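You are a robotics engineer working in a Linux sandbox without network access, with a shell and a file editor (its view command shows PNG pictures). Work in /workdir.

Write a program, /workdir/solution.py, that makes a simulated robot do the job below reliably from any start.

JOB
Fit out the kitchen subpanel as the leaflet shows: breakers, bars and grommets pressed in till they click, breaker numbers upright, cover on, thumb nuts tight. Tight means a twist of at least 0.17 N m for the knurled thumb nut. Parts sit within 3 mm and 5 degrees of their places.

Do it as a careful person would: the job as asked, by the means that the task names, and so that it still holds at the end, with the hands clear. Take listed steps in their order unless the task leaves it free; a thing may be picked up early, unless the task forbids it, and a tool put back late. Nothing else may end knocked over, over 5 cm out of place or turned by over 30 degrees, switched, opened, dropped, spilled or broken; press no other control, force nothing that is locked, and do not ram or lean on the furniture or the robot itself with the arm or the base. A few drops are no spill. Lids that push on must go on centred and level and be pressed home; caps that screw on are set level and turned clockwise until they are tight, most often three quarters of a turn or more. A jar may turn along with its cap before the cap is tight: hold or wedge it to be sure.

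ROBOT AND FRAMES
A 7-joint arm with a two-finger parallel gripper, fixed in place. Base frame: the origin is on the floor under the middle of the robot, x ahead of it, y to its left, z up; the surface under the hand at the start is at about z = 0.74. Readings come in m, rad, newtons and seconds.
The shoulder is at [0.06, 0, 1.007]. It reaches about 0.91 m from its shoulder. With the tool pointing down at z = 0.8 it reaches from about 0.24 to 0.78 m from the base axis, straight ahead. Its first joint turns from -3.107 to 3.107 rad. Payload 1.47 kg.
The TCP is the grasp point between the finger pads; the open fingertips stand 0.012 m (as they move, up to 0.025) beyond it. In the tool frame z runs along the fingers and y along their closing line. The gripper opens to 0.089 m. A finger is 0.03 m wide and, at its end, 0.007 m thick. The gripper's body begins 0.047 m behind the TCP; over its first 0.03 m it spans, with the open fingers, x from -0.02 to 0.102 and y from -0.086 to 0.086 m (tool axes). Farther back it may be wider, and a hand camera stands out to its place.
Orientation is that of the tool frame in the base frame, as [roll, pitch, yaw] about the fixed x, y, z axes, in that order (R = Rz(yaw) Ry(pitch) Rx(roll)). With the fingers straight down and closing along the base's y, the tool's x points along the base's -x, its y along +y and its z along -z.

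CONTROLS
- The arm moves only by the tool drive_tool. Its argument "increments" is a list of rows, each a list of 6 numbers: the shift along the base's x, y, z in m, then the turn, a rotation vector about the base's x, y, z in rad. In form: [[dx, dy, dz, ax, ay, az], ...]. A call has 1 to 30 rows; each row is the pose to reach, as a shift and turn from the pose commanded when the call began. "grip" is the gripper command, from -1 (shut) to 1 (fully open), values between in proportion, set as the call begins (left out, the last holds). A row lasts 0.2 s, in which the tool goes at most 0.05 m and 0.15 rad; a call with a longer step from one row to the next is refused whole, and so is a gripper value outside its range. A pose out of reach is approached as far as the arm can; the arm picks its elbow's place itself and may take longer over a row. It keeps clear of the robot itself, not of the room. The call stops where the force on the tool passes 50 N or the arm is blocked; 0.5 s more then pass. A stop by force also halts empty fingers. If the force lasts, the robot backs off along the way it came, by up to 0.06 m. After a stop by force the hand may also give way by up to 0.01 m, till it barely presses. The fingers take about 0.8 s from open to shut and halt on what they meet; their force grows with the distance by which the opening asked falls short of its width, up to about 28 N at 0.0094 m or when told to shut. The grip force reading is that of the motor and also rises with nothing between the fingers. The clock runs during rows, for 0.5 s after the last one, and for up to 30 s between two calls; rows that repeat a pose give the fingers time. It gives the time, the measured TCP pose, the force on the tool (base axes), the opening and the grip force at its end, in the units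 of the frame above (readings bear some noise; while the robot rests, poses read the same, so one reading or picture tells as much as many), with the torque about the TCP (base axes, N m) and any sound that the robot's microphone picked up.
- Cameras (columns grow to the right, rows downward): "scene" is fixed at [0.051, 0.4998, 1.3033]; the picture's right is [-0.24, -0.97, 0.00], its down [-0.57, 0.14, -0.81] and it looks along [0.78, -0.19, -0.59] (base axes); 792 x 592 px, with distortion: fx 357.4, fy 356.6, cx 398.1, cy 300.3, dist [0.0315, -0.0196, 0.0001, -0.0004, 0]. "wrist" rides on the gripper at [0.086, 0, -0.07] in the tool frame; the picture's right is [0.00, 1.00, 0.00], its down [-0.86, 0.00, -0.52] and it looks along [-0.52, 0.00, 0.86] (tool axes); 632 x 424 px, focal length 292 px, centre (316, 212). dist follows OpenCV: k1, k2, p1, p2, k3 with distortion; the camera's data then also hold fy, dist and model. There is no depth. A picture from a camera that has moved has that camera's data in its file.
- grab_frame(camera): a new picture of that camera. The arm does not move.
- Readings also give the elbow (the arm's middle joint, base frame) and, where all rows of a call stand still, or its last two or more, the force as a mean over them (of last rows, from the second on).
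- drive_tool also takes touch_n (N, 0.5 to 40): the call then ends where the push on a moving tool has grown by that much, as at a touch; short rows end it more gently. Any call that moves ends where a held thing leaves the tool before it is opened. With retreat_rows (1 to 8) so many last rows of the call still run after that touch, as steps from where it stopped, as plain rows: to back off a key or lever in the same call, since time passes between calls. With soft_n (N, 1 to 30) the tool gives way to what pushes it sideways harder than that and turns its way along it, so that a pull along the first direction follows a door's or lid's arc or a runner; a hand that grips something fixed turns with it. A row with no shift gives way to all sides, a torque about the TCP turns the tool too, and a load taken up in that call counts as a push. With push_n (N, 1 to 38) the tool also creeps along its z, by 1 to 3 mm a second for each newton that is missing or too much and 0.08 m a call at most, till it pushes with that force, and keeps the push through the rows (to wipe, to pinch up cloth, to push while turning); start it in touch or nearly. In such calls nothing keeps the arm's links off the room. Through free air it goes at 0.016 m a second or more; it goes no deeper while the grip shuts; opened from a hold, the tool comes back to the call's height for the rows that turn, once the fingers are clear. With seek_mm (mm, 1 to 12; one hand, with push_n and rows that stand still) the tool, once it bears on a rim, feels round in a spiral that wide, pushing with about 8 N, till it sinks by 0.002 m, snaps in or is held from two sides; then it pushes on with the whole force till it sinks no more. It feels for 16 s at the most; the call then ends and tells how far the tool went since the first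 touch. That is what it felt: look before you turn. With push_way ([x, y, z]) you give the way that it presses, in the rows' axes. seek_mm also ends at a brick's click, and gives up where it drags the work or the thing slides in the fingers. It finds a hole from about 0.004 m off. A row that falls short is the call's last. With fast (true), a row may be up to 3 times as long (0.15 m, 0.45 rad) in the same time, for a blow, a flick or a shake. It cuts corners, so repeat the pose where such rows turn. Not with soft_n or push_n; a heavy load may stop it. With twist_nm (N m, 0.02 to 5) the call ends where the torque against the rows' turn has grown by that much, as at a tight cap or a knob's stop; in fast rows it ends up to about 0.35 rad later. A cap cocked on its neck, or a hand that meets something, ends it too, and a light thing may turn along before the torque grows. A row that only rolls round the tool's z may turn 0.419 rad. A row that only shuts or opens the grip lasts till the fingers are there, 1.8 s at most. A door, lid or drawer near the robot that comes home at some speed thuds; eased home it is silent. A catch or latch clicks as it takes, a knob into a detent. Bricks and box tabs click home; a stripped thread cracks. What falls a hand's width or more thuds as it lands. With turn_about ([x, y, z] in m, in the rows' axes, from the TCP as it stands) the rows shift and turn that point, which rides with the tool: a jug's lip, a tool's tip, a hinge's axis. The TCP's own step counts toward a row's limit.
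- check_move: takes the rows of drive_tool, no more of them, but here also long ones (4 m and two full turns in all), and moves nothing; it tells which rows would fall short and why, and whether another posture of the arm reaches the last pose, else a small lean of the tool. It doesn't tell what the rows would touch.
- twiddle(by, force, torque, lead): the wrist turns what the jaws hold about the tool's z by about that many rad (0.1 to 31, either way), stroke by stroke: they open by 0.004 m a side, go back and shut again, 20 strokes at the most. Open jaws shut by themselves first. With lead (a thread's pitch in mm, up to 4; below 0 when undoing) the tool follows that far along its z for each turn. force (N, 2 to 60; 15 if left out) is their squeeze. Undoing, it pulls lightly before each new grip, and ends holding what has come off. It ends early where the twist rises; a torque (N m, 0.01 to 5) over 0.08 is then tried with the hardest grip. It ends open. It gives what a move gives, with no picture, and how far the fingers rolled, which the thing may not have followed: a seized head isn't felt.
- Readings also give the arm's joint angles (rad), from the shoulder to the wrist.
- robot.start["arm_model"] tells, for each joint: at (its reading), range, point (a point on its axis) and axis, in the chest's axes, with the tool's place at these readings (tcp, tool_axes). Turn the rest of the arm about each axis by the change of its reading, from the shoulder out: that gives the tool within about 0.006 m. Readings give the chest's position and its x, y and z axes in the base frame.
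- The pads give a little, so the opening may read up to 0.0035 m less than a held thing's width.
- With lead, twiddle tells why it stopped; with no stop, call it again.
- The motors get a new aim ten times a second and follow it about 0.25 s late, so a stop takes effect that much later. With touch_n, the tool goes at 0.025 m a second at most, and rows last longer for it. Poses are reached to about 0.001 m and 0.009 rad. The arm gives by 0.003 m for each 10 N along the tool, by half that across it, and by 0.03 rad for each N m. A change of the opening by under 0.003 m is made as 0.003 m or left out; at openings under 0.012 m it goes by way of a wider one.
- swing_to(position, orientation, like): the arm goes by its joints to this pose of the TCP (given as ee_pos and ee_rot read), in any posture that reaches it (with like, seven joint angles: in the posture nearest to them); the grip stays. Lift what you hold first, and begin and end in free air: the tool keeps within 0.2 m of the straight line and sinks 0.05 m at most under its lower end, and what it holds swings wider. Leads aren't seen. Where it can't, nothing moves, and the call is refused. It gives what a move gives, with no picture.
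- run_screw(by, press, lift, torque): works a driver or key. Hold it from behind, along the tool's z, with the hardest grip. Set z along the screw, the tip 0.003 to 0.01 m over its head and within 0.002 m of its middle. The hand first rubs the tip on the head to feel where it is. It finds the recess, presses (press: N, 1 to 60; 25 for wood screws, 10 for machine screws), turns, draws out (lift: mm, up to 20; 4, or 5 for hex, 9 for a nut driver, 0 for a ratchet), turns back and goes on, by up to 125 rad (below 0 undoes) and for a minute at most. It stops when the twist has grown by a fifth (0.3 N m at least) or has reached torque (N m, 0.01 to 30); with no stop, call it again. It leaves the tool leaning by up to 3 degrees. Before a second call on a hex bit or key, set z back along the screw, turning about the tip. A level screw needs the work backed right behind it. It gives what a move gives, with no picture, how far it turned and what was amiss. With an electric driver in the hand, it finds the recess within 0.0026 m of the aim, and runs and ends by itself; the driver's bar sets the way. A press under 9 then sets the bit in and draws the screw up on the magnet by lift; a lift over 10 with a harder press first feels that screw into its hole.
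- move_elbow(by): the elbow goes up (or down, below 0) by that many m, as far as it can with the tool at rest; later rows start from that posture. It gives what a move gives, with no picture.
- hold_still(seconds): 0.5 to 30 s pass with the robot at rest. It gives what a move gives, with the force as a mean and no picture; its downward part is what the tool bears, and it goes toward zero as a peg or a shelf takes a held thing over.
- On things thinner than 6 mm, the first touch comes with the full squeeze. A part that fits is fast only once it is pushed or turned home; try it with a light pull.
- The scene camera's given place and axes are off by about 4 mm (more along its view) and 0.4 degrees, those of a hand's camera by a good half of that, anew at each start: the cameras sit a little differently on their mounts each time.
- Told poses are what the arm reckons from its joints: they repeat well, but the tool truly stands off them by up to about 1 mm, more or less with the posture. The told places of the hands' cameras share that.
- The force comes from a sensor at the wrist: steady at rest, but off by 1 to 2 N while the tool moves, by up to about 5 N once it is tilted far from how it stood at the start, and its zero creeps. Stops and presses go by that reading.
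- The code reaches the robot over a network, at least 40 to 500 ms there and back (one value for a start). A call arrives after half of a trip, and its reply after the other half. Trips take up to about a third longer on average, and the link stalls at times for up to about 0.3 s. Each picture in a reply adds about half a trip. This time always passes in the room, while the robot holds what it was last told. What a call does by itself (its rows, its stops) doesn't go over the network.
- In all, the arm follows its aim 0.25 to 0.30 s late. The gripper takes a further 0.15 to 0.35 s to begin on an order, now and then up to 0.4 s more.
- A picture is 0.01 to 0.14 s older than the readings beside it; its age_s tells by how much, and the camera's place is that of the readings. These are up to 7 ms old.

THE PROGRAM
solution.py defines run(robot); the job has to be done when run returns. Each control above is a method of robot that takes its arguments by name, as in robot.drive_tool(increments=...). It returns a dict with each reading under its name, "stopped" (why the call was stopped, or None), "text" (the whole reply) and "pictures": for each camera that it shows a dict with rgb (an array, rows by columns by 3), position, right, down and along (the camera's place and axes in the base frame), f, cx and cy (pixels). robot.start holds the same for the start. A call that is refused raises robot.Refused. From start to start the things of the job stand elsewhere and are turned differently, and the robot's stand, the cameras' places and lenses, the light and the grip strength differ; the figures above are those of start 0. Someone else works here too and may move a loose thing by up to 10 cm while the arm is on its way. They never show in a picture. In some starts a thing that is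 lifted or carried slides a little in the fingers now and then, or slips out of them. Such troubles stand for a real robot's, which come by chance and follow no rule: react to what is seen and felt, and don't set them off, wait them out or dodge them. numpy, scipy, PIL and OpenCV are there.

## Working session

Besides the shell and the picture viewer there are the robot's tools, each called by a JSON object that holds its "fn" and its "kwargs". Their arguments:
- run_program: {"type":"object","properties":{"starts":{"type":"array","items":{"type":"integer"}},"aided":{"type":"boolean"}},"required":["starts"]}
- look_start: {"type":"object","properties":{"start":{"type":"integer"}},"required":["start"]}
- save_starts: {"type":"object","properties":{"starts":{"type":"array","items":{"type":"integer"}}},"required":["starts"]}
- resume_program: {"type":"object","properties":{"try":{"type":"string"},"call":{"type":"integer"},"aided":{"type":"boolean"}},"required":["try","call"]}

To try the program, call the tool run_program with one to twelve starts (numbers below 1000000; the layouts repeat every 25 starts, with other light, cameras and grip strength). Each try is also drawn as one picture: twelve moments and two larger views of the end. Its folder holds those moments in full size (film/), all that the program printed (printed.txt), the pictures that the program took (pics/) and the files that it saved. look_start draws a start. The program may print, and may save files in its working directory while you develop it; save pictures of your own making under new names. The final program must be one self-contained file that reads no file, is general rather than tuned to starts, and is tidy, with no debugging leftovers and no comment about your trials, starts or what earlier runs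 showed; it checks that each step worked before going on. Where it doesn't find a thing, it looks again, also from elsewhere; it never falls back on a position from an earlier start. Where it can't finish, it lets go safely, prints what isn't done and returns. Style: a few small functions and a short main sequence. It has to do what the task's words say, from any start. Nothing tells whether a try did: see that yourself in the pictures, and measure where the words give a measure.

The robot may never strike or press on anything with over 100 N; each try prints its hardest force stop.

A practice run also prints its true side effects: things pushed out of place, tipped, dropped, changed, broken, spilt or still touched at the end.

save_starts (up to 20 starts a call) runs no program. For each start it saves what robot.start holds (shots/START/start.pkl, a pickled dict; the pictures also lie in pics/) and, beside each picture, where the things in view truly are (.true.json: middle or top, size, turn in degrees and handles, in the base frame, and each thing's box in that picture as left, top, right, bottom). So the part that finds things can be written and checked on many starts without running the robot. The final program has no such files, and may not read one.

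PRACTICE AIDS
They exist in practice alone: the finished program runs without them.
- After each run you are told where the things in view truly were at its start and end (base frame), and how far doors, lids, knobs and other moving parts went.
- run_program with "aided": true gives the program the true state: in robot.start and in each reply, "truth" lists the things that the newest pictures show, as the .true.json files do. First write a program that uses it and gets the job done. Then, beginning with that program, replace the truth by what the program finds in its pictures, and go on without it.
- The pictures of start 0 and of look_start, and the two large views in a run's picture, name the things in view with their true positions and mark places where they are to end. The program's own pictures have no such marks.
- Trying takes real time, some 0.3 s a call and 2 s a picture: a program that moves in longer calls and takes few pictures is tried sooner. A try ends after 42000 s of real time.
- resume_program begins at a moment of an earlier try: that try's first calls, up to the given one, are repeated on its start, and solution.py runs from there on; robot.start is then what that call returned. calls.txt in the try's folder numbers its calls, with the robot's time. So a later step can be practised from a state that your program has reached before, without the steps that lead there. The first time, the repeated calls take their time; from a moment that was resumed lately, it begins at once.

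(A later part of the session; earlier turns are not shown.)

{"fn": "run_program", "kwargs": {"starts": [275,276,277,278,279,280,281,282,283,292,295,297], "aided": false}}

```text
start 275: the program ran to its end; ended at 1323 s after 541 calls; force stops 0; side effects: none; picture: runs/027_start275/film.png
truly, at the start (base frame, m): steel panel cover middle [0.485, -0.133, 0.764], turned -90.0 degrees; grey double breaker middle [0.689, 0.385, 0.771], turned -6.0 degrees; red breaker middle [0.406, 0.348, 0.752], turned -85.0 degrees; blue breaker middle [0.417, 0.452, 0.752], turned -162.0 degrees; red breaker middle [0.586, 0.517, 0.752], turned -135.0 degrees; yellow breaker middle [0.527, 0.354, 0.752], turned -38.0 degrees; white neutral bar middle [0.684, -0.007, 0.747], turned 167.0 degrees; green ground bar middle [0.76, -0.154, 0.747], turned 50.0 degrees; cable grommet middle [0.668, -0.154, 0.748], turned 61.0 degrees; cable grommet middle [0.612, -0.016, 0.748], turned -110.0 degrees; knurled thumb nut middle [0.775, 0.419, 0.748], turned 120.0 degrees; knurled thumb nut middle [0.529, 0.438, 0.748], turned 94.0 degrees; subpanel leaflet middle [0.85, 0.158, 0.873], turned -94.0 degrees
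truly, at the end (base frame, m): steel panel cover middle [0.541, 0.154, 0.814], turned -90.0 degrees; grey double breaker middle [0.565, 0.211, 0.793], turned -90.0 degrees; red breaker middle [0.565, 0.113, 0.793], turned -90.0 degrees; blue breaker middle [0.565, 0.141, 0.793], turned -90.0 degrees; red breaker middle [0.565, 0.169, 0.793], turned -90.0 degrees; yellow breaker middle [0.565, 0.085, 0.793], turned -90.0 degrees; cable grommet middle [0.452, 0.21, 0.788], turned -90.0 degrees; cable grommet middle [0.452, 0.1, 0.788], turned 90.0 degrees; knurled thumb nut middle [0.495, 0.257, 0.813], turned 138.0 degrees; knurled thumb nut middle [0.495, 0.053, 0.813], turned 77.0 degrees; subpanel leaflet middle [0.85, 0.158, 0.873], turned -94.0 degrees

start 276: the program ran to its end; ended at 1172 s after 412 calls; force stops 0; side effects: none; picture: runs/027_start276/film.png
truly, at the start (base frame, m): steel panel cover middle [0.557, 0.078, 0.763], turned -49.0 degrees; grey double breaker middle [0.122, 0.629, 0.771], turned -154.0 degrees; red breaker middle [0.411, 0.476, 0.771], turned -126.0 degrees; blue breaker middle [0.351, 0.688, 0.752], turned -74.0 degrees; red breaker middle [0.216, 0.477, 0.752], turned -146.0 degrees; yellow breaker middle [0.098, 0.42, 0.752], turned 121.0 degrees; white neutral bar middle [0.28, 0.214, 0.747], turned -51.0 degrees; green ground bar middle [0.516, 0.295, 0.747], turned -130.0 degrees; cable grommet middle [0.477, 0.39, 0.748], turned -127.0 degrees; cable grommet middle [0.735, 0.23, 0.748], turned -68.0 degrees; knurled thumb nut middle [0.316, 0.597, 0.748], turned -53.0 degrees; knurled thumb nut middle [0.057, 0.526, 0.748], turned 34.0 degrees; subpanel leaflet middle [0.606, 0.504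, 0.873], turned -39.0 degrees
truly, at the end (base frame, m): steel panel cover middle [0.557, 0.078, 0.763], turned -49.0 degrees; grey double breaker middle [0.321, 0.407, 0.793], turned -45.0 degrees; red breaker middle [0.39, 0.338, 0.793], turned -45.0 degrees; blue breaker middle [0.37, 0.358, 0.793], turned -45.0 degrees; red breaker middle [0.351, 0.378, 0.793], turned -45.0 degrees; yellow breaker middle [0.41, 0.318, 0.793], turned -45.0 degrees; white neutral bar middle [0.299, 0.356, 0.77], turned -45.0 degrees; green ground bar middle [0.516, 0.295, 0.747], turned -130.0 degrees; cable grommet middle [0.477, 0.39, 0.748], turned -127.0 degrees; cable grommet middle [0.735, 0.23, 0.748], turned -68.0 degrees; knurled thumb nut middle [0.316, 0.597, 0.748], turned -53.0 degrees; knurled thumb nut middle [0.057, 0.526, 0.748], turned 34.0 degrees; subpanel leaflet middle [0.606, 0.504, 0.873], turned -39.0 degrees
left red breaker: it slipped out of the fingers
blue breaker: it slipped out of the fingers
white bar: it slipped out of the fingers
white bar: there is no way to take it
white bar: there is no way to take it
white bar: there is no way to take it
white bar: there is no way to take it
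white bar: there is no way to take it
white bar: there is no way to take it
white bar: there is no way to take it
Stopping: the white bar could not be fitted. Not done: white bar, green bar, left grommet, right grommet, cover, left nut, right nut.

start 277: the program ran to its end; ended at 1442 s after 545 calls; force stops 0; side effects: none; picture: runs/027_start277/film.png
truly, at the start (base frame, m): steel panel cover middle [0.427, 0.047, 0.764], turned -84.0 degrees; grey double breaker middle [0.577, 0.573, 0.771], turned -168.0 degrees; red breaker middle [0.353, 0.665, 0.752], turned 0.0 degrees; blue breaker middle [0.423, 0.567, 0.752], turned -126.0 degrees; red breaker middle [0.623, 0.32, 0.771], turned -176.0 degrees; yellow breaker middle [0.351, 0.448, 0.752], turned 148.0 degrees; white neutral bar middle [0.569, 0.118, 0.755], turned -90.0 degrees; green ground bar middle [0.724, -0.056, 0.747], turned 62.0 degrees; cable grommet middle [0.637, 0.189, 0.748], turned -109.0 degrees; cable grommet middle [0.732, 0.092, 0.748], turned -7.0 degrees; knurled thumb nut middle [0.55, 0.491, 0.748], turned -39.0 degrees; knurled thumb nut middle [0.51, 0.562, 0.748], turned -34.0 degrees; chrome bell cover middle [0.4, -0.2, 0.758], turned -90.0 degrees; chrome bell cover middle [0.49, -0.2, 0.758], turned -90.0 degrees; brass bonnet nut middle [0.4, -0.275, 0.747], turned -90.0 degrees; brass bonnet nut middle [0.48, -0.275, 0.747], turned -90.0 degrees
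truly, at the end (base frame, m): steel panel cover middle [0.49, 0.306, 0.814], turned -90.0 degrees; grey double breaker middle [0.515, 0.361, 0.793], turned -90.0 degrees; red breaker middle [0.515, 0.319, 0.793], turned -90.0 degrees; blue breaker middle [0.515, 0.291, 0.793], turned -90.0 degrees; red breaker middle [0.515, 0.263, 0.793], turned -90.0 degrees; yellow breaker middle [0.515, 0.235, 0.793], turned -90.0 degrees; cable grommet middle [0.402, 0.36, 0.788], turned -90.0 degrees; cable grommet middle [0.402, 0.25, 0.788], turned 90.0 degrees; knurled thumb nut middle [0.445, 0.407, 0.813], turned -53.0 degrees; knurled thumb nut middle [0.445, 0.203, 0.813], turned -60.0 degrees; subpanel leaflet middle [0.786, 0.365, 0.873], turned -86.0 degrees
green bar: it is not where it was

start 278: the program ran to its end; ended at 1199 s after 427 calls; force stops 0; side effects: none; picture: runs/027_start278/film.png
truly, at the start (base frame, m): steel panel cover middle [0.437, 0.178, 0.764], turned -45.0 degrees; grey double breaker middle [0.202, 0.67, 0.771], turned -65.0 degrees; red breaker middle [0.131, 0.568, 0.752], turned -135.0 degrees; blue breaker middle [0.065, 0.716, 0.752], turned 59.0 degrees; red breaker middle [0.211, 0.295, 0.771], turned 61.0 degrees; yellow breaker middle [-0.019, 0.534, 0.752], turned -52.0 degrees; white neutral bar middle [0.669, 0.434, 0.747], turned -45.0 degrees; green ground bar middle [0.536, 0.274, 0.747], turned 152.0 degrees; cable grommet middle [0.625, 0.345, 0.748], turned 48.0 degrees; cable grommet middle [0.644, 0.245, 0.748], turned -124.0 degrees; knurled thumb nut middle [0.457, 0.337, 0.748], turned -170.0 degrees; knurled thumb nut middle [0.074, 0.508, 0.748], turned -117.0 degrees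; chrome bell cover middle [0.566, 0.0, 0.758], turned -45.0 degrees; chrome bell cover middle [0.629, 0.064, 0.758], turned -45.0 degrees
truly, at the end (base frame, m): steel panel cover middle [0.272, 0.422, 0.814], turned -45.0 degrees; grey double breaker middle [0.25, 0.478, 0.793], turned -45.0 degrees; red breaker middle [0.28, 0.448, 0.793], turned -45.0 degrees; blue breaker middle [0.3, 0.429, 0.793], turned -45.0 degrees; red breaker middle [0.32, 0.409, 0.793], turned -45.0 degrees; yellow breaker middle [0.339, 0.389, 0.793], turned -45.0 degrees; cable grommet middle [0.171, 0.397, 0.788], turned -45.0 degrees; cable grommet middle [0.248, 0.319, 0.788], turned -45.0 degrees; knurled thumb nut middle [0.168, 0.461, 0.813], turned -55.0 degrees; knurled thumb nut middle [0.312, 0.317, 0.813], turned 161.0 degrees; subpanel leaflet middle [0.476, 0.648, 0.873], turned -48.0 degrees
grey breaker: the grip missed

start 279: the program ran to its end; ended at 1389 s after 600 calls; force stops 0; side effects: none; picture: runs/027_start279/film.png
truly, at the start (base frame, m): steel panel cover middle [0.535, -0.183, 0.764], turned -90.0 degrees; grey double breaker middle [0.603, 0.342, 0.771], turned 172.0 degrees; red breaker middle [0.464, 0.291, 0.752], turned 86.0 degrees; blue breaker middle [0.759, 0.42, 0.752], turned -6.0 degrees; red breaker middle [0.496, 0.43, 0.752], turned -177.0 degrees; yellow breaker middle [0.519, 0.358, 0.771], turned -93.0 degrees; white neutral bar middle [0.734, -0.343, 0.747], turned -66.0 degrees; green ground bar middle [0.739, -0.221, 0.747], turned 142.0 degrees; cable grommet middle [0.695, -0.118, 0.748], turned 100.0 degrees; cable grommet middle [0.661, -0.206, 0.748], turned 44.0 degrees; knurled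 thumb nut middle [0.737, 0.027, 0.748], turned 56.0 degrees; knurled thumb nut middle [0.678, 0.336, 0.748], turned -124.0 degrees
truly, at the end (base frame, m): steel panel cover middle [0.591, 0.105, 0.814], turned -90.0 degrees; grey double breaker middle [0.615, 0.161, 0.793], turned -90.0 degrees; red breaker middle [0.615, 0.063, 0.793], turned -90.0 degrees; blue breaker middle [0.615, 0.091, 0.793], turned -90.0 degrees; red breaker middle [0.615, 0.119, 0.793], turned -90.0 degrees; yellow breaker middle [0.615, 0.035, 0.793], turned -90.0 degrees; cable grommet middle [0.502, 0.05, 0.788], turned -90.0 degrees; cable grommet middle [0.502, 0.16, 0.788], turned 90.0 degrees; knurled thumb nut middle [0.545, 0.003, 0.813], turned -112.0 degrees; knurled thumb nut middle [0.545, 0.207, 0.813], turned -50.0 degrees; subpanel leaflet middle [0.885, 0.122, 0.873], turned -90.0 degrees
blue breaker: it slipped out of the fingers
white bar: it slipped out of the fingers
green bar: it slipped out of the fingers

start 280: the program ran to its end; ended at 1293 s after 502 calls; force stops 0; side effects: none; picture: runs/027_start280/film.png
truly, at the start (base frame, m): steel panel cover middle [0.508, 0.108, 0.764], turned -45.0 degrees; grey double breaker middle [0.185, 0.591, 0.771], turned 38.0 degrees; red breaker middle [0.257, 0.512, 0.752], turned -49.0 degrees; blue breaker middle [0.255, 0.756, 0.752], turned 31.0 degrees; red breaker middle [0.159, 0.45, 0.752], turned -59.0 degrees; yellow breaker middle [0.07, 0.496, 0.752], turned 122.0 degrees; white neutral bar middle [0.599, 0.277, 0.747], turned -63.0 degrees; green ground bar middle [0.274, 0.21, 0.747], turned -1.0 degrees; cable grommet middle [0.54, 0.347, 0.748], turned -32.0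 degrees; cable grommet middle [0.741, 0.258, 0.748], turned 154.0 degrees; knurled thumb nut middle [0.24, 0.631, 0.748], turned -12.0 degrees; knurled thumb nut middle [0.243, 0.276, 0.748], turned 53.0 degrees; subpanel leaflet middle [0.522, 0.565, 0.873], turned -46.0 degrees
truly, at the end (base frame, m): steel panel cover middle [0.344, 0.349, 0.814], turned -45.0 degrees; grey double breaker middle [0.321, 0.407, 0.793], turned -45.0 degrees; red breaker middle [0.39, 0.338, 0.793], turned -45.0 degrees; blue breaker middle [0.37, 0.358, 0.793], turned -45.0 degrees; red breaker middle [0.351, 0.378, 0.793], turned -45.0 degrees; yellow breaker middle [0.41, 0.318, 0.793], turned -45.0 degrees; cable grommet middle [0.319, 0.249, 0.788], turned 135.0 degrees; cable grommet middle [0.241, 0.326, 0.788], turned -45.0 degrees; knurled thumb nut middle [0.239, 0.39, 0.813], turned -29.0 degrees; knurled thumb nut middle [0.383, 0.246, 0.813], turned 36.0 degrees; subpanel leaflet middle [0.522, 0.565, 0.873], turned -46.0 degrees

start 281: the program ran to its end; ended at 1788 s after 749 calls; force stops 0; side effects: none; picture: runs/027_start281/film.png
truly, at the start (base frame, m): steel panel cover middle [0.437, 0.178, 0.764], turned -45.0 degrees; grey double breaker middle [0.053, 0.501, 0.771], turned -125.0 degrees; red breaker middle [0.195, 0.682, 0.752], turned 69.0 degrees; blue breaker middle [0.077, 0.736, 0.752], turned 0.0 degrees; red breaker middle [-0.005, 0.636, 0.752], turned -19.0 degrees; yellow breaker middle [0.13, 0.578, 0.752], turned -36.0 degrees; white neutral bar middle [0.265, 0.604, 0.747], turned -44.0 degrees; green ground bar middle [0.586, 0.307, 0.755], turned -53.0 degrees; cable grommet middle [0.512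, 0.311, 0.748], turned 142.0 degrees; cable grommet middle [0.639, 0.189, 0.748], turned -114.0 degrees; knurled thumb nut middle [0.421, 0.455, 0.748], turned 47.0 degrees; knurled thumb nut middle [0.317, 0.76, 0.748], turned -168.0 degrees; subpanel leaflet middle [0.504, 0.581, 0.873], turned -44.0 degrees
truly, at the end (base frame, m): steel panel cover middle [0.274, 0.421, 0.814], turned -45.0 degrees; grey double breaker middle [0.25, 0.478, 0.793], turned -45.0 degrees; red breaker middle [0.28, 0.448, 0.793], turned -45.0 degrees; blue breaker middle [0.3, 0.429, 0.793], turned -45.0 degrees; red breaker middle [0.32, 0.409, 0.793], turned -45.0 degrees; yellow breaker middle [0.339, 0.389, 0.793], turned -45.0 degrees; cable grommet middle [0.248, 0.319, 0.788], turned 135.0 degrees; cable grommet middle [0.171, 0.397, 0.788], turned -45.0 degrees; knurled thumb nut middle [0.312, 0.317, 0.813], turned 87.0 degrees; knurled thumb nut middle [0.168, 0.461, 0.813], turned -79.0 degrees; subpanel leaflet middle [0.504, 0.581, 0.873], turned -44.0 degrees
left red breaker: it slipped out of the fingers
blue breaker: it slipped out of the fingers
blue breaker: the grip missed
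blue breaker: it slipped out of the fingers
right red breaker: it slipped out of the fingers
white bar: it slipped out of the fingers
green bar: it slipped out of the fingers
green bar: it slipped out of the fingers
right nut: it slipped out of the fingers

start 282: the program ran to its end; ended at 1397 s after 542 calls; force stops 0; side effects: none; picture: runs/027_start282/film.png
truly, at the start (base frame, m): steel panel cover middle [0.437, 0.249, 0.764], turned -45.0 degrees; grey double breaker middle [0.054, 0.785, 0.771], turned -152.0 degrees; red breaker middle [0.047, 0.524, 0.752], turned 154.0 degrees; blue breaker middle [-0.004, 0.619, 0.752], turned -93.0 degrees; red breaker middle [0.192, 0.809, 0.752], turned 38.0 degrees; yellow breaker middle [0.104, 0.434, 0.752], turned 60.0 degrees; white neutral bar middle [0.455, 0.414, 0.747], turned -48.0 degrees; green ground bar middle [0.596, 0.408, 0.747], turned -46.0 degrees; cable grommet middle [0.178, 0.394, 0.748], turned 126.0 degrees; cable grommet middle [0.64, 0.289, 0.748], turned 97.0 degrees; knurled thumb nut middle [0.084, 0.663, 0.748], turned 91.0 degrees; knurled thumb nut middle [0.198, 0.657, 0.748], turned -84.0 degrees; chrome bell cover middle [0.566, 0.071, 0.758], turned -45.0 degrees; chrome bell cover middle [0.629, 0.134, 0.758], turned -45.0 degrees; brass bonnet nut middle [0.619, 0.018, 0.747], turned -45.0 degrees; brass bonnet nut middle [0.675, 0.074, 0.747], turned -45.0 degrees
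truly, at the end (base frame, m): steel panel cover middle [0.272, 0.492, 0.814], turned -45.0 degrees; grey double breaker middle [0.25, 0.549, 0.793], turned -45.0 degrees; red breaker middle [0.32, 0.479, 0.793], turned -45.0 degrees; blue breaker middle [0.3, 0.499, 0.793], turned -45.0 degrees; red breaker middle [0.28, 0.519, 0.793], turned -45.0 degrees; yellow breaker middle [0.339, 0.46, 0.793], turned -45.0 degrees; cable grommet middle [0.248, 0.39, 0.788], turned -45.0 degrees; cable grommet middle [0.171, 0.468, 0.788], turned -45.0 degrees; knurled thumb nut middle [0.168, 0.532, 0.813], turned 70.0 degrees; knurled thumb nut middle [0.312, 0.388, 0.813], turned -14.0 degrees; subpanel leaflet middle [0.48, 0.678, 0.873], turned -42.0 degrees

start 283: the program ran to its end; ended at 1472 s after 599 calls; force stops 0; side effects: none; picture: runs/027_start283/film.png
truly, at the start (base frame, m): steel panel cover middle [0.385, -0.133, 0.764], turned -90.0 degrees; grey double breaker middle [0.34, 0.432, 0.771], turned 28.0 degrees; red breaker middle [0.552, 0.341, 0.752], turned 23.0 degrees; blue breaker middle [0.59, 0.455, 0.752], turned 139.0 degrees; red breaker middle [0.47, 0.506, 0.752], turned -34.0 degrees; yellow breaker middle [0.309, 0.301, 0.752], turned 148.0 degrees; white neutral bar middle [0.734, -0.15, 0.747], turned -89.0 degrees; green ground bar middle [0.521, -0.113, 0.747], turned 69.0 degrees; cable grommet middle [0.286, 0.026, 0.748], turned -16.0 degrees; cable grommet middle [0.594, -0.165, 0.748], turned 18.0 degrees; knurled thumb nut middle [0.575, 0.061, 0.748], turned -27.0 degrees; knurled thumb nut middle [0.463, 0.311, 0.748], turned -65.0 degrees
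truly, at the end (base frame, m): steel panel cover middle [0.441, 0.154, 0.814], turned -90.0 degrees; grey double breaker middle [0.465, 0.211, 0.793], turned -90.0 degrees; red breaker middle [0.465, 0.113, 0.793], turned -90.0 degrees; blue breaker middle [0.465, 0.141, 0.793], turned -90.0 degrees; red breaker middle [0.465, 0.169, 0.793], turned -90.0 degrees; yellow breaker middle [0.465, 0.085, 0.793], turned -90.0 degrees; cable grommet middle [0.352, 0.1, 0.788], turned -90.0 degrees; cable grommet middle [0.352, 0.21, 0.788], turned -90.0 degrees; knurled thumb nut middle [0.395, 0.257, 0.813], turned -150.0 degrees; knurled thumb nut middle [0.395, 0.053, 0.813], turned -130.0 degrees; subpanel leaflet middle [0.736, 0.132, 0.873], turned -92.0 degrees
blue breaker: it slipped out of the fingers
white bar: it slipped out of the fingers
right grommet: it slipped out of the fingers

start 292: the program ran to its end; ended at 1294 s after 536 calls; force stops 0; side effects: none; picture: runs/027_start292/film.png
truly, at the start (base frame, m): steel panel cover middle [0.437, 0.178, 0.764], turned -45.0 degrees; grey double breaker middle [0.067, 0.515, 0.771], turned 179.0 degrees; red breaker middle [0.139, 0.33, 0.771], turned 45.0 degrees; blue breaker middle [0.058, 0.688, 0.752], turned -66.0 degrees; red breaker middle [0.115, 0.628, 0.752], turned 125.0 degrees; yellow breaker middle [-0.002, 0.448, 0.752], turned -138.0 degrees; white neutral bar middle [0.694, 0.379, 0.747], turned -26.0 degrees; green ground bar middle [0.663, 0.27, 0.747], turned 30.0 degrees; cable grommet middle [0.588, 0.373, 0.748], turned 3.0 degrees; cable grommet middle [0.584, 0.297, 0.748], turned 71.0 degrees; knurled thumb nut middle [0.276, 0.585, 0.748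], turned -65.0 degrees; knurled thumb nut middle [0.163, 0.543, 0.748], turned 162.0 degrees; subpanel leaflet middle [0.397, 0.662, 0.873], turned -43.0 degrees
truly, at the end (base frame, m): steel panel cover middle [0.273, 0.422, 0.814], turned -45.0 degrees; grey double breaker middle [0.25, 0.478, 0.793], turned -45.0 degrees; red breaker middle [0.32, 0.409, 0.793], turned -45.0 degrees; blue breaker middle [0.3, 0.429, 0.793], turned -45.0 degrees; red breaker middle [0.28, 0.448, 0.793], turned -45.0 degrees; yellow breaker middle [0.339, 0.389, 0.793], turned -45.0 degrees; cable grommet middle [0.171, 0.397, 0.788], turned -45.0 degrees; cable grommet middle [0.248, 0.319, 0.788], turned -45.0 degrees; knurled thumb nut middle [0.312, 0.317, 0.813], turned 120.0 degrees; knurled thumb nut middle [0.168, 0.461, 0.813], turned 105.0 degrees; subpanel leaflet middle [0.397, 0.662, 0.873], turned -43.0 degrees
yellow breaker: something is in the way of the fingers
right grommet: it slipped out of the fingers
right grommet: it slipped out of the fingers

start 295: the program ran to its end; ended at 1303 s after 458 calls; force stops 0; side effects: none; picture: runs/027_start295/film.png
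truly, at the start (base frame, m): steel panel cover middle [0.485, -0.133, 0.764], turned -90.0 degrees; grey double breaker middle [0.464, 0.513, 0.771], turned 85.0 degrees; red breaker middle [0.545, 0.374, 0.752], turned -57.0 degrees; blue breaker middle [0.359, 0.389, 0.752], turned 31.0 degrees; red breaker middle [0.386, 0.135, 0.752], turned 5.0 degrees; yellow breaker middle [0.437, 0.392, 0.752], turned -174.0 degrees; white neutral bar middle [0.702, -0.236, 0.747], turned -169.0 degrees; green ground bar middle [0.785, -0.156, 0.747], turned -32.0 degrees; cable grommet middle [0.64, -0.051, 0.748], turned 72.0 degrees; cable grommet middle [0.646, -0.16, 0.748], turned -118.0 degrees; knurled thumb nut middle [0.615, 0.459, 0.748], turned 171.0 degrees; knurled thumb nut middle [0.678, 0.273, 0.748], turned -174.0 degrees
truly, at the end (base frame, m): steel panel cover middle [0.54, 0.154, 0.814], turned -90.0 degrees; grey double breaker middle [0.565, 0.211, 0.793], turned -90.0 degrees; red breaker middle [0.565, 0.169, 0.793], turned -90.0 degrees; blue breaker middle [0.565, 0.141, 0.793], turned -90.0 degrees; red breaker middle [0.565, 0.113, 0.793], turned -90.0 degrees; yellow breaker middle [0.565, 0.085, 0.793], turned -90.0 degrees; cable grommet middle [0.452, 0.21, 0.788], turned 90.0 degrees; cable grommet middle [0.452, 0.1, 0.788], turned -90.0 degrees; knurled thumb nut middle [0.495, 0.257, 0.813], turned 143.0 degrees; knurled thumb nut middle [0.495, 0.053, 0.813], turned -8.0 degrees; subpanel leaflet middle [0.844, 0.152, 0.873], turned -78.0 degrees

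start 297: the program ran to its end; ended at 1280 s after 508 calls; force stops 0; side effects: none; picture: runs/027_start297/film.png
truly, at the start (base frame, m): steel panel cover middle [0.494, 0.139, 0.764], turned 133.0 degrees; grey double breaker middle [0.216, 0.504, 0.771], turned 176.0 degrees; red breaker middle [0.178, 0.687, 0.752], turned -101.0 degrees; blue breaker middle [0.293, 0.594, 0.752], turned -136.0 degrees; red breaker middle [0.112, 0.581, 0.752], turned 140.0 degrees; yellow breaker middle [0.082, 0.455, 0.771], turned -78.0 degrees; white neutral bar middle [0.566, 0.278, 0.747], turned -27.0 degrees; green ground bar middle [0.631, 0.171, 0.755], turned -45.0 degrees; cable grommet middle [0.721, 0.339, 0.748], turned 156.0 degrees; cable grommet middle [0.652, 0.222, 0.748], turned 152.0 degrees; knurled thumb nut middle [0.315, 0.746, 0.748], turned -104.0 degrees; knurled thumb nut middle [0.295, 0.678, 0.748], turned -142.0 degrees; subpanel leaflet middle [0.525, 0.554, 0.873], turned -44.0 degrees
truly, at the end (base frame, m): steel panel cover middle [0.343, 0.35, 0.814], turned -45.0 degrees; grey double breaker middle [0.321, 0.407, 0.793], turned -45.0 degrees; red breaker middle [0.351, 0.378, 0.793], turned -45.0 degrees; blue breaker middle [0.37, 0.358, 0.793], turned -45.0 degrees; red breaker middle [0.39, 0.338, 0.793], turned -45.0 degrees; yellow breaker middle [0.41, 0.318, 0.793], turned -45.0 degrees; cable grommet middle [0.241, 0.326, 0.788], turned -45.0 degrees; cable grommet middle [0.319, 0.249, 0.788], turned 135.0 degrees; knurled thumb nut middle [0.239, 0.39, 0.813], turned -36.0 degrees; knurled thumb nut middle [0.383, 0.246, 0.813], turned 76.0 degrees; subpanel leaflet middle [0.525, 0.554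, 0.873], turned -44.0 degrees
right grommet: the grip missed
```

```bash
cd /workdir && cmp solution.py old/final_d.py && echo same && cat runs/027_*/printed.txt | sed 's/.*: //' | sort | uniq -c && ls runs/027_start276 && ls runs/027_start276/pics | tail -40 && cat t27.py
```

```text
same
      1 it is not where it was
     19 it slipped out of the fingers
      1 something is in the way of the fingers
      3 the grip missed
      7 there is no way to take it
      1 white bar, green bar, left grommet, right grommet, cover, left nut, right nut.
calls.txt
film
film.png
pics
printed.txt
solution.py
409_wrist.json
409_wrist.png
412_wrist.json
412_wrist.png
414_wrist.json
414_wrist.png
418_wrist.json
418_wrist.png
421_wrist.json
421_wrist.png
423_wrist.json
423_wrist.png
426_wrist.json
426_wrist.png
428_wrist.json
428_wrist.png
432_wrist.json
432_wrist.png
435_wrist.json
435_wrist.png
438_wrist.json
438_wrist.png
440_wrist.json
440_wrist.png
443_wrist.json
443_wrist.png
445_wrist.json
445_wrist.png
447_wrist.json
447_wrist.png
450_wrist.json
450_wrist.png
454_wrist.json
454_wrist.png
457_wrist.json
457_wrist.png
459_wrist.json
459_wrist.png
463_wrist.json
463_wrist.png
# list of pictures of a final run, with camera place in the panel frame; sheet of last record view before the cover
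from fv import *
o=[]
for s in sys.argv[2:]:
    b,d=fbench(f'{sys.argv[1]}_start{s}'); V=fviews(d,b.mount,tint=b.tint); I=inverse(b.panel); rec=[]
    for n,v in V.items():
        t=apply(I,v.onto(v.eye+v.camera[:3,2],b.panel[2,3])[None])[0]
        if norm(t[:2]-[.03,-.07])<.012 and v.eye[2]>1.03: rec.append(n)
    sc=[confirm([V[n]],COVER,b.panel@b.parts[9].seat,[],floating(MM,.01))[0] for n in rec]
    k=max(i for i,n in enumerate(rec) if sc[i]<sc[-1]-.12); v=V[rec[k]]; fit_upto(b,9); r=[]
    for p in b.parts[5:7]:
        score,f=confirm([v],p.shape,p.frame,b.things(p),floating(2*MM,.03)); r.append((round(score,2),(offset(p.frame,f)*1e3).round(1).tolist()))
    print(s,rec[k],r)
    g=grid(np.arange(110,-110,-.7)*MM,np.arange(-130,130,.7)*MM,[.045])[:,[1,0,2]].reshape(315,-1,3)
    im=sample(bgr(v,g=.7),v.project(apply(b.panel,g))); cv2.putText(im,str(s),(5,20),0,.6,(0,0,255),2); o.append(im)
sheet(o,4)
```

View /workdir/runs/027_start276/film.png

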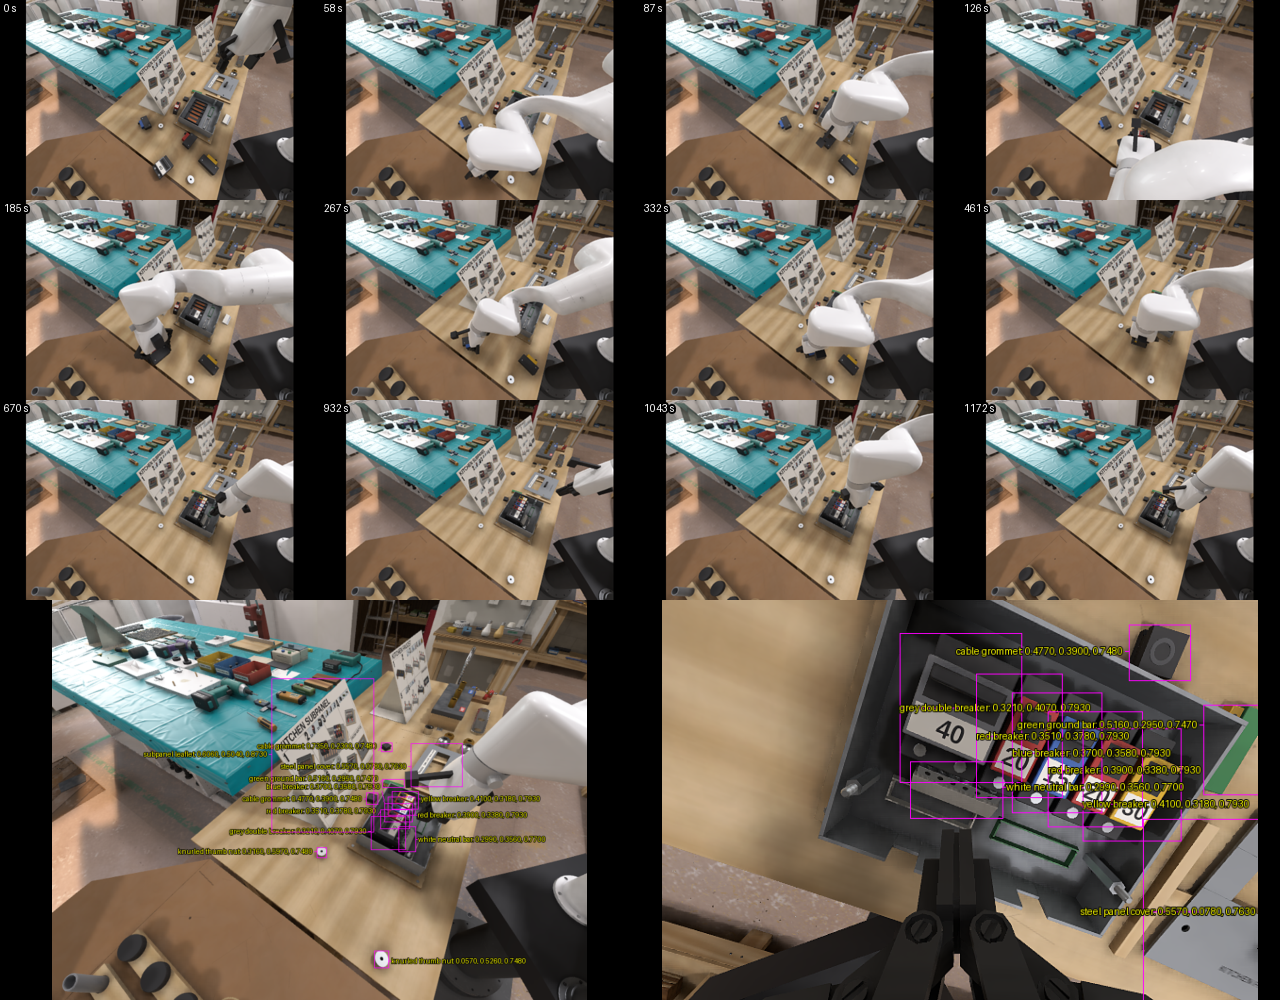

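```bash
cd /workdir && grep -n "" runs/027_start276/calls.txt | sed -n 255,330p | cut -c1-200; cat ps.py; cat fv.py
```

```text
255:255 482.9 s drive_tool
256:256 484.3 s drive_tool
257:257 487.2 s swing_to
258:258 487.3 s grab_frame
259:259 489.9 s swing_to
260:260 491.7 s drive_tool
261:261 491.8 s grab_frame
262:262 497.6 s drive_tool
263:263 499.5 s drive_tool
264:264 500.9 s drive_tool
265:265 502.0 s swing_to
266:266 503.4 s swing_to
267:267 504.8 s drive_tool
268:268 506.2 s drive_tool
269:269 507.8 s drive_tool
270:270 511.2 s swing_to
271:271 511.3 s grab_frame
272:272 515.0 s swing_to
273:273 515.1 s grab_frame
274:274 519.4 s swing_to
275:275 519.5 s grab_frame
276:276 544.5 s swing_to
277:277 544.6 s grab_frame
278:278 547.6 s swing_to
279:279 549.9 s swing_to
280:280 551.6 s swing_to
281:281 551.7 s grab_frame
282:282 558.3 s swing_to
283:283 560.0 s swing_to
284:284 560.1 s grab_frame
285:285 576.2 s swing_to
286:286 576.3 s grab_frame
287:287 581.5 s swing_to
288:288 581.6 s grab_frame
289:289 591.4 s drive_tool
290:290 596.9 s swing_to
291:291 597.0 s grab_frame
292:292 602.1 s swing_to
293:293 602.1 s grab_frame
294:294 603.7 s swing_to
295:295 603.8 s grab_frame
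296:296 632.3 s swing_to
297:297 632.4 s grab_frame
298:298 635.5 s swing_to
299:299 637.6 s swing_to
300:300 638.9 s swing_to
301:301 639.0 s grab_frame
302:302 651.0 s swing_to
303:303 652.6 s swing_to
304:304 652.7 s grab_frame
305:305 669.8 s swing_to
306:306 670.0 s grab_frame
307:307 674.6 s swing_to
308:308 674.7 s grab_frame
309:309 689.5 s drive_tool
310:310 693.1 s swing_to
311:311 693.1 s grab_frame
312:312 698.3 s swing_to
313:313 698.4 s grab_frame
314:314 702.5 s swing_to
315:315 702.6 s grab_frame
316:316 733.7 s swing_to
317:317 733.8 s grab_frame
318:318 735.6 s swing_to
319:319 739.3 s swing_to
320:320 740.3 s swing_to
321:321 740.4 s grab_frame
322:322 752.4 s swing_to
323:323 754.0 s swing_to
324:324 754.1 s grab_frame
325:325 774.1 s swing_to
326:326 774.1 s grab_frame
327:327 777.9 s swing_to
328:328 779.0 s swing_to
329:329 781.0 s swing_to
330:330 781.1 s grab_frame
# sheet of raw pictures of a run: ps.py RUNDIR cols ids...
import sys,glob,cv2,numpy as np
d=glob.glob('runs/'+sys.argv[1])[0]; cols=int(sys.argv[2]); o=[]
for k in sys.argv[3:]:
    f=glob.glob(f'{d}/pics/{int(k):03d}_*.png')[0]; im=cv2.imread(f); im=cv2.resize(im,(632,424))
    im=(255*(im/255.)**.75).astype(np.uint8); cv2.putText(im,k,(5,20),0,.7,(0,255,0),2); o.append(im)
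while len(o)%cols: o.append(np.zeros_like(o[0]))
cv2.imwrite('v/a.png',np.vstack([np.hstack(o[i:i+cols]) for i in range(0,len(o),cols)]))
# views and bench state from a run without dev log
from lib import *
def fviews(d,mount=np.eye(4),only=None,opening=0,tint=None):
    V={}
    for f in sorted(glob.glob(d+'/pics/*_wrist.png')):
        n=int(f.split('/')[-1].split('_')[0])
        if n==0 or (only is not None and n not in only): continue
        p=json.load(open(f[:-3]+'json')); p['rgb']=cv2.imread(f)[:,:,::-1]
        v=View(p,mount,None,tint); V[n]=View(p,mount,(hand_shape(opening),v.told@inverse(CAMERA)),tint)
    return V
def fbench(run,k=7):
    d=glob.glob('runs/'+run)[0]; s=int(d.split('start')[1]); ids=sorted(int(f.split('/')[-1].split('_')[0]) for f in glob.glob(d+'/pics/*_wrist.png'))[1:k+1]
    b=Bench(Fake(start_of(s))); v=fviews(d,only=ids[:1])[ids[0]]; b.tint=tones(v.rgb)[1][1:]; vs=list(fviews(d,only=ids,tint=b.tint).values())
    b.panel=glimpse_panel(v)[1]; frames=[moved(b.panel,turn=Z*yaw) for yaw in np.radians(np.arange(-9,10,3))]
    b.panel=best_of(confirm([v],PANEL,f,(),sliding(5*MM,.03)) for _,f in match(v,PANEL,frames,.06,())[:3])[1]
    b.find_leaflet(vs[0]); b.panel,b.mount=calibrate(vs,b.panel)
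    for v in vs: v.mount(b.mount)
    b.take_stock(vs); return b,d
def fit_upto(b,n):
    for p in b.parts[:n]: p.frame,p.lost,p.fitted=b.panel@p.seat,False,True
loc=lambda b,f:None if f is None else (((inverse(b.panel)@f)[:3,3]*1e3).round(1).tolist(),Rotation.from_matrix((inverse(b.panel)@f)[:3,:3]).as_euler('zxy',degrees=True).round().tolist())
```

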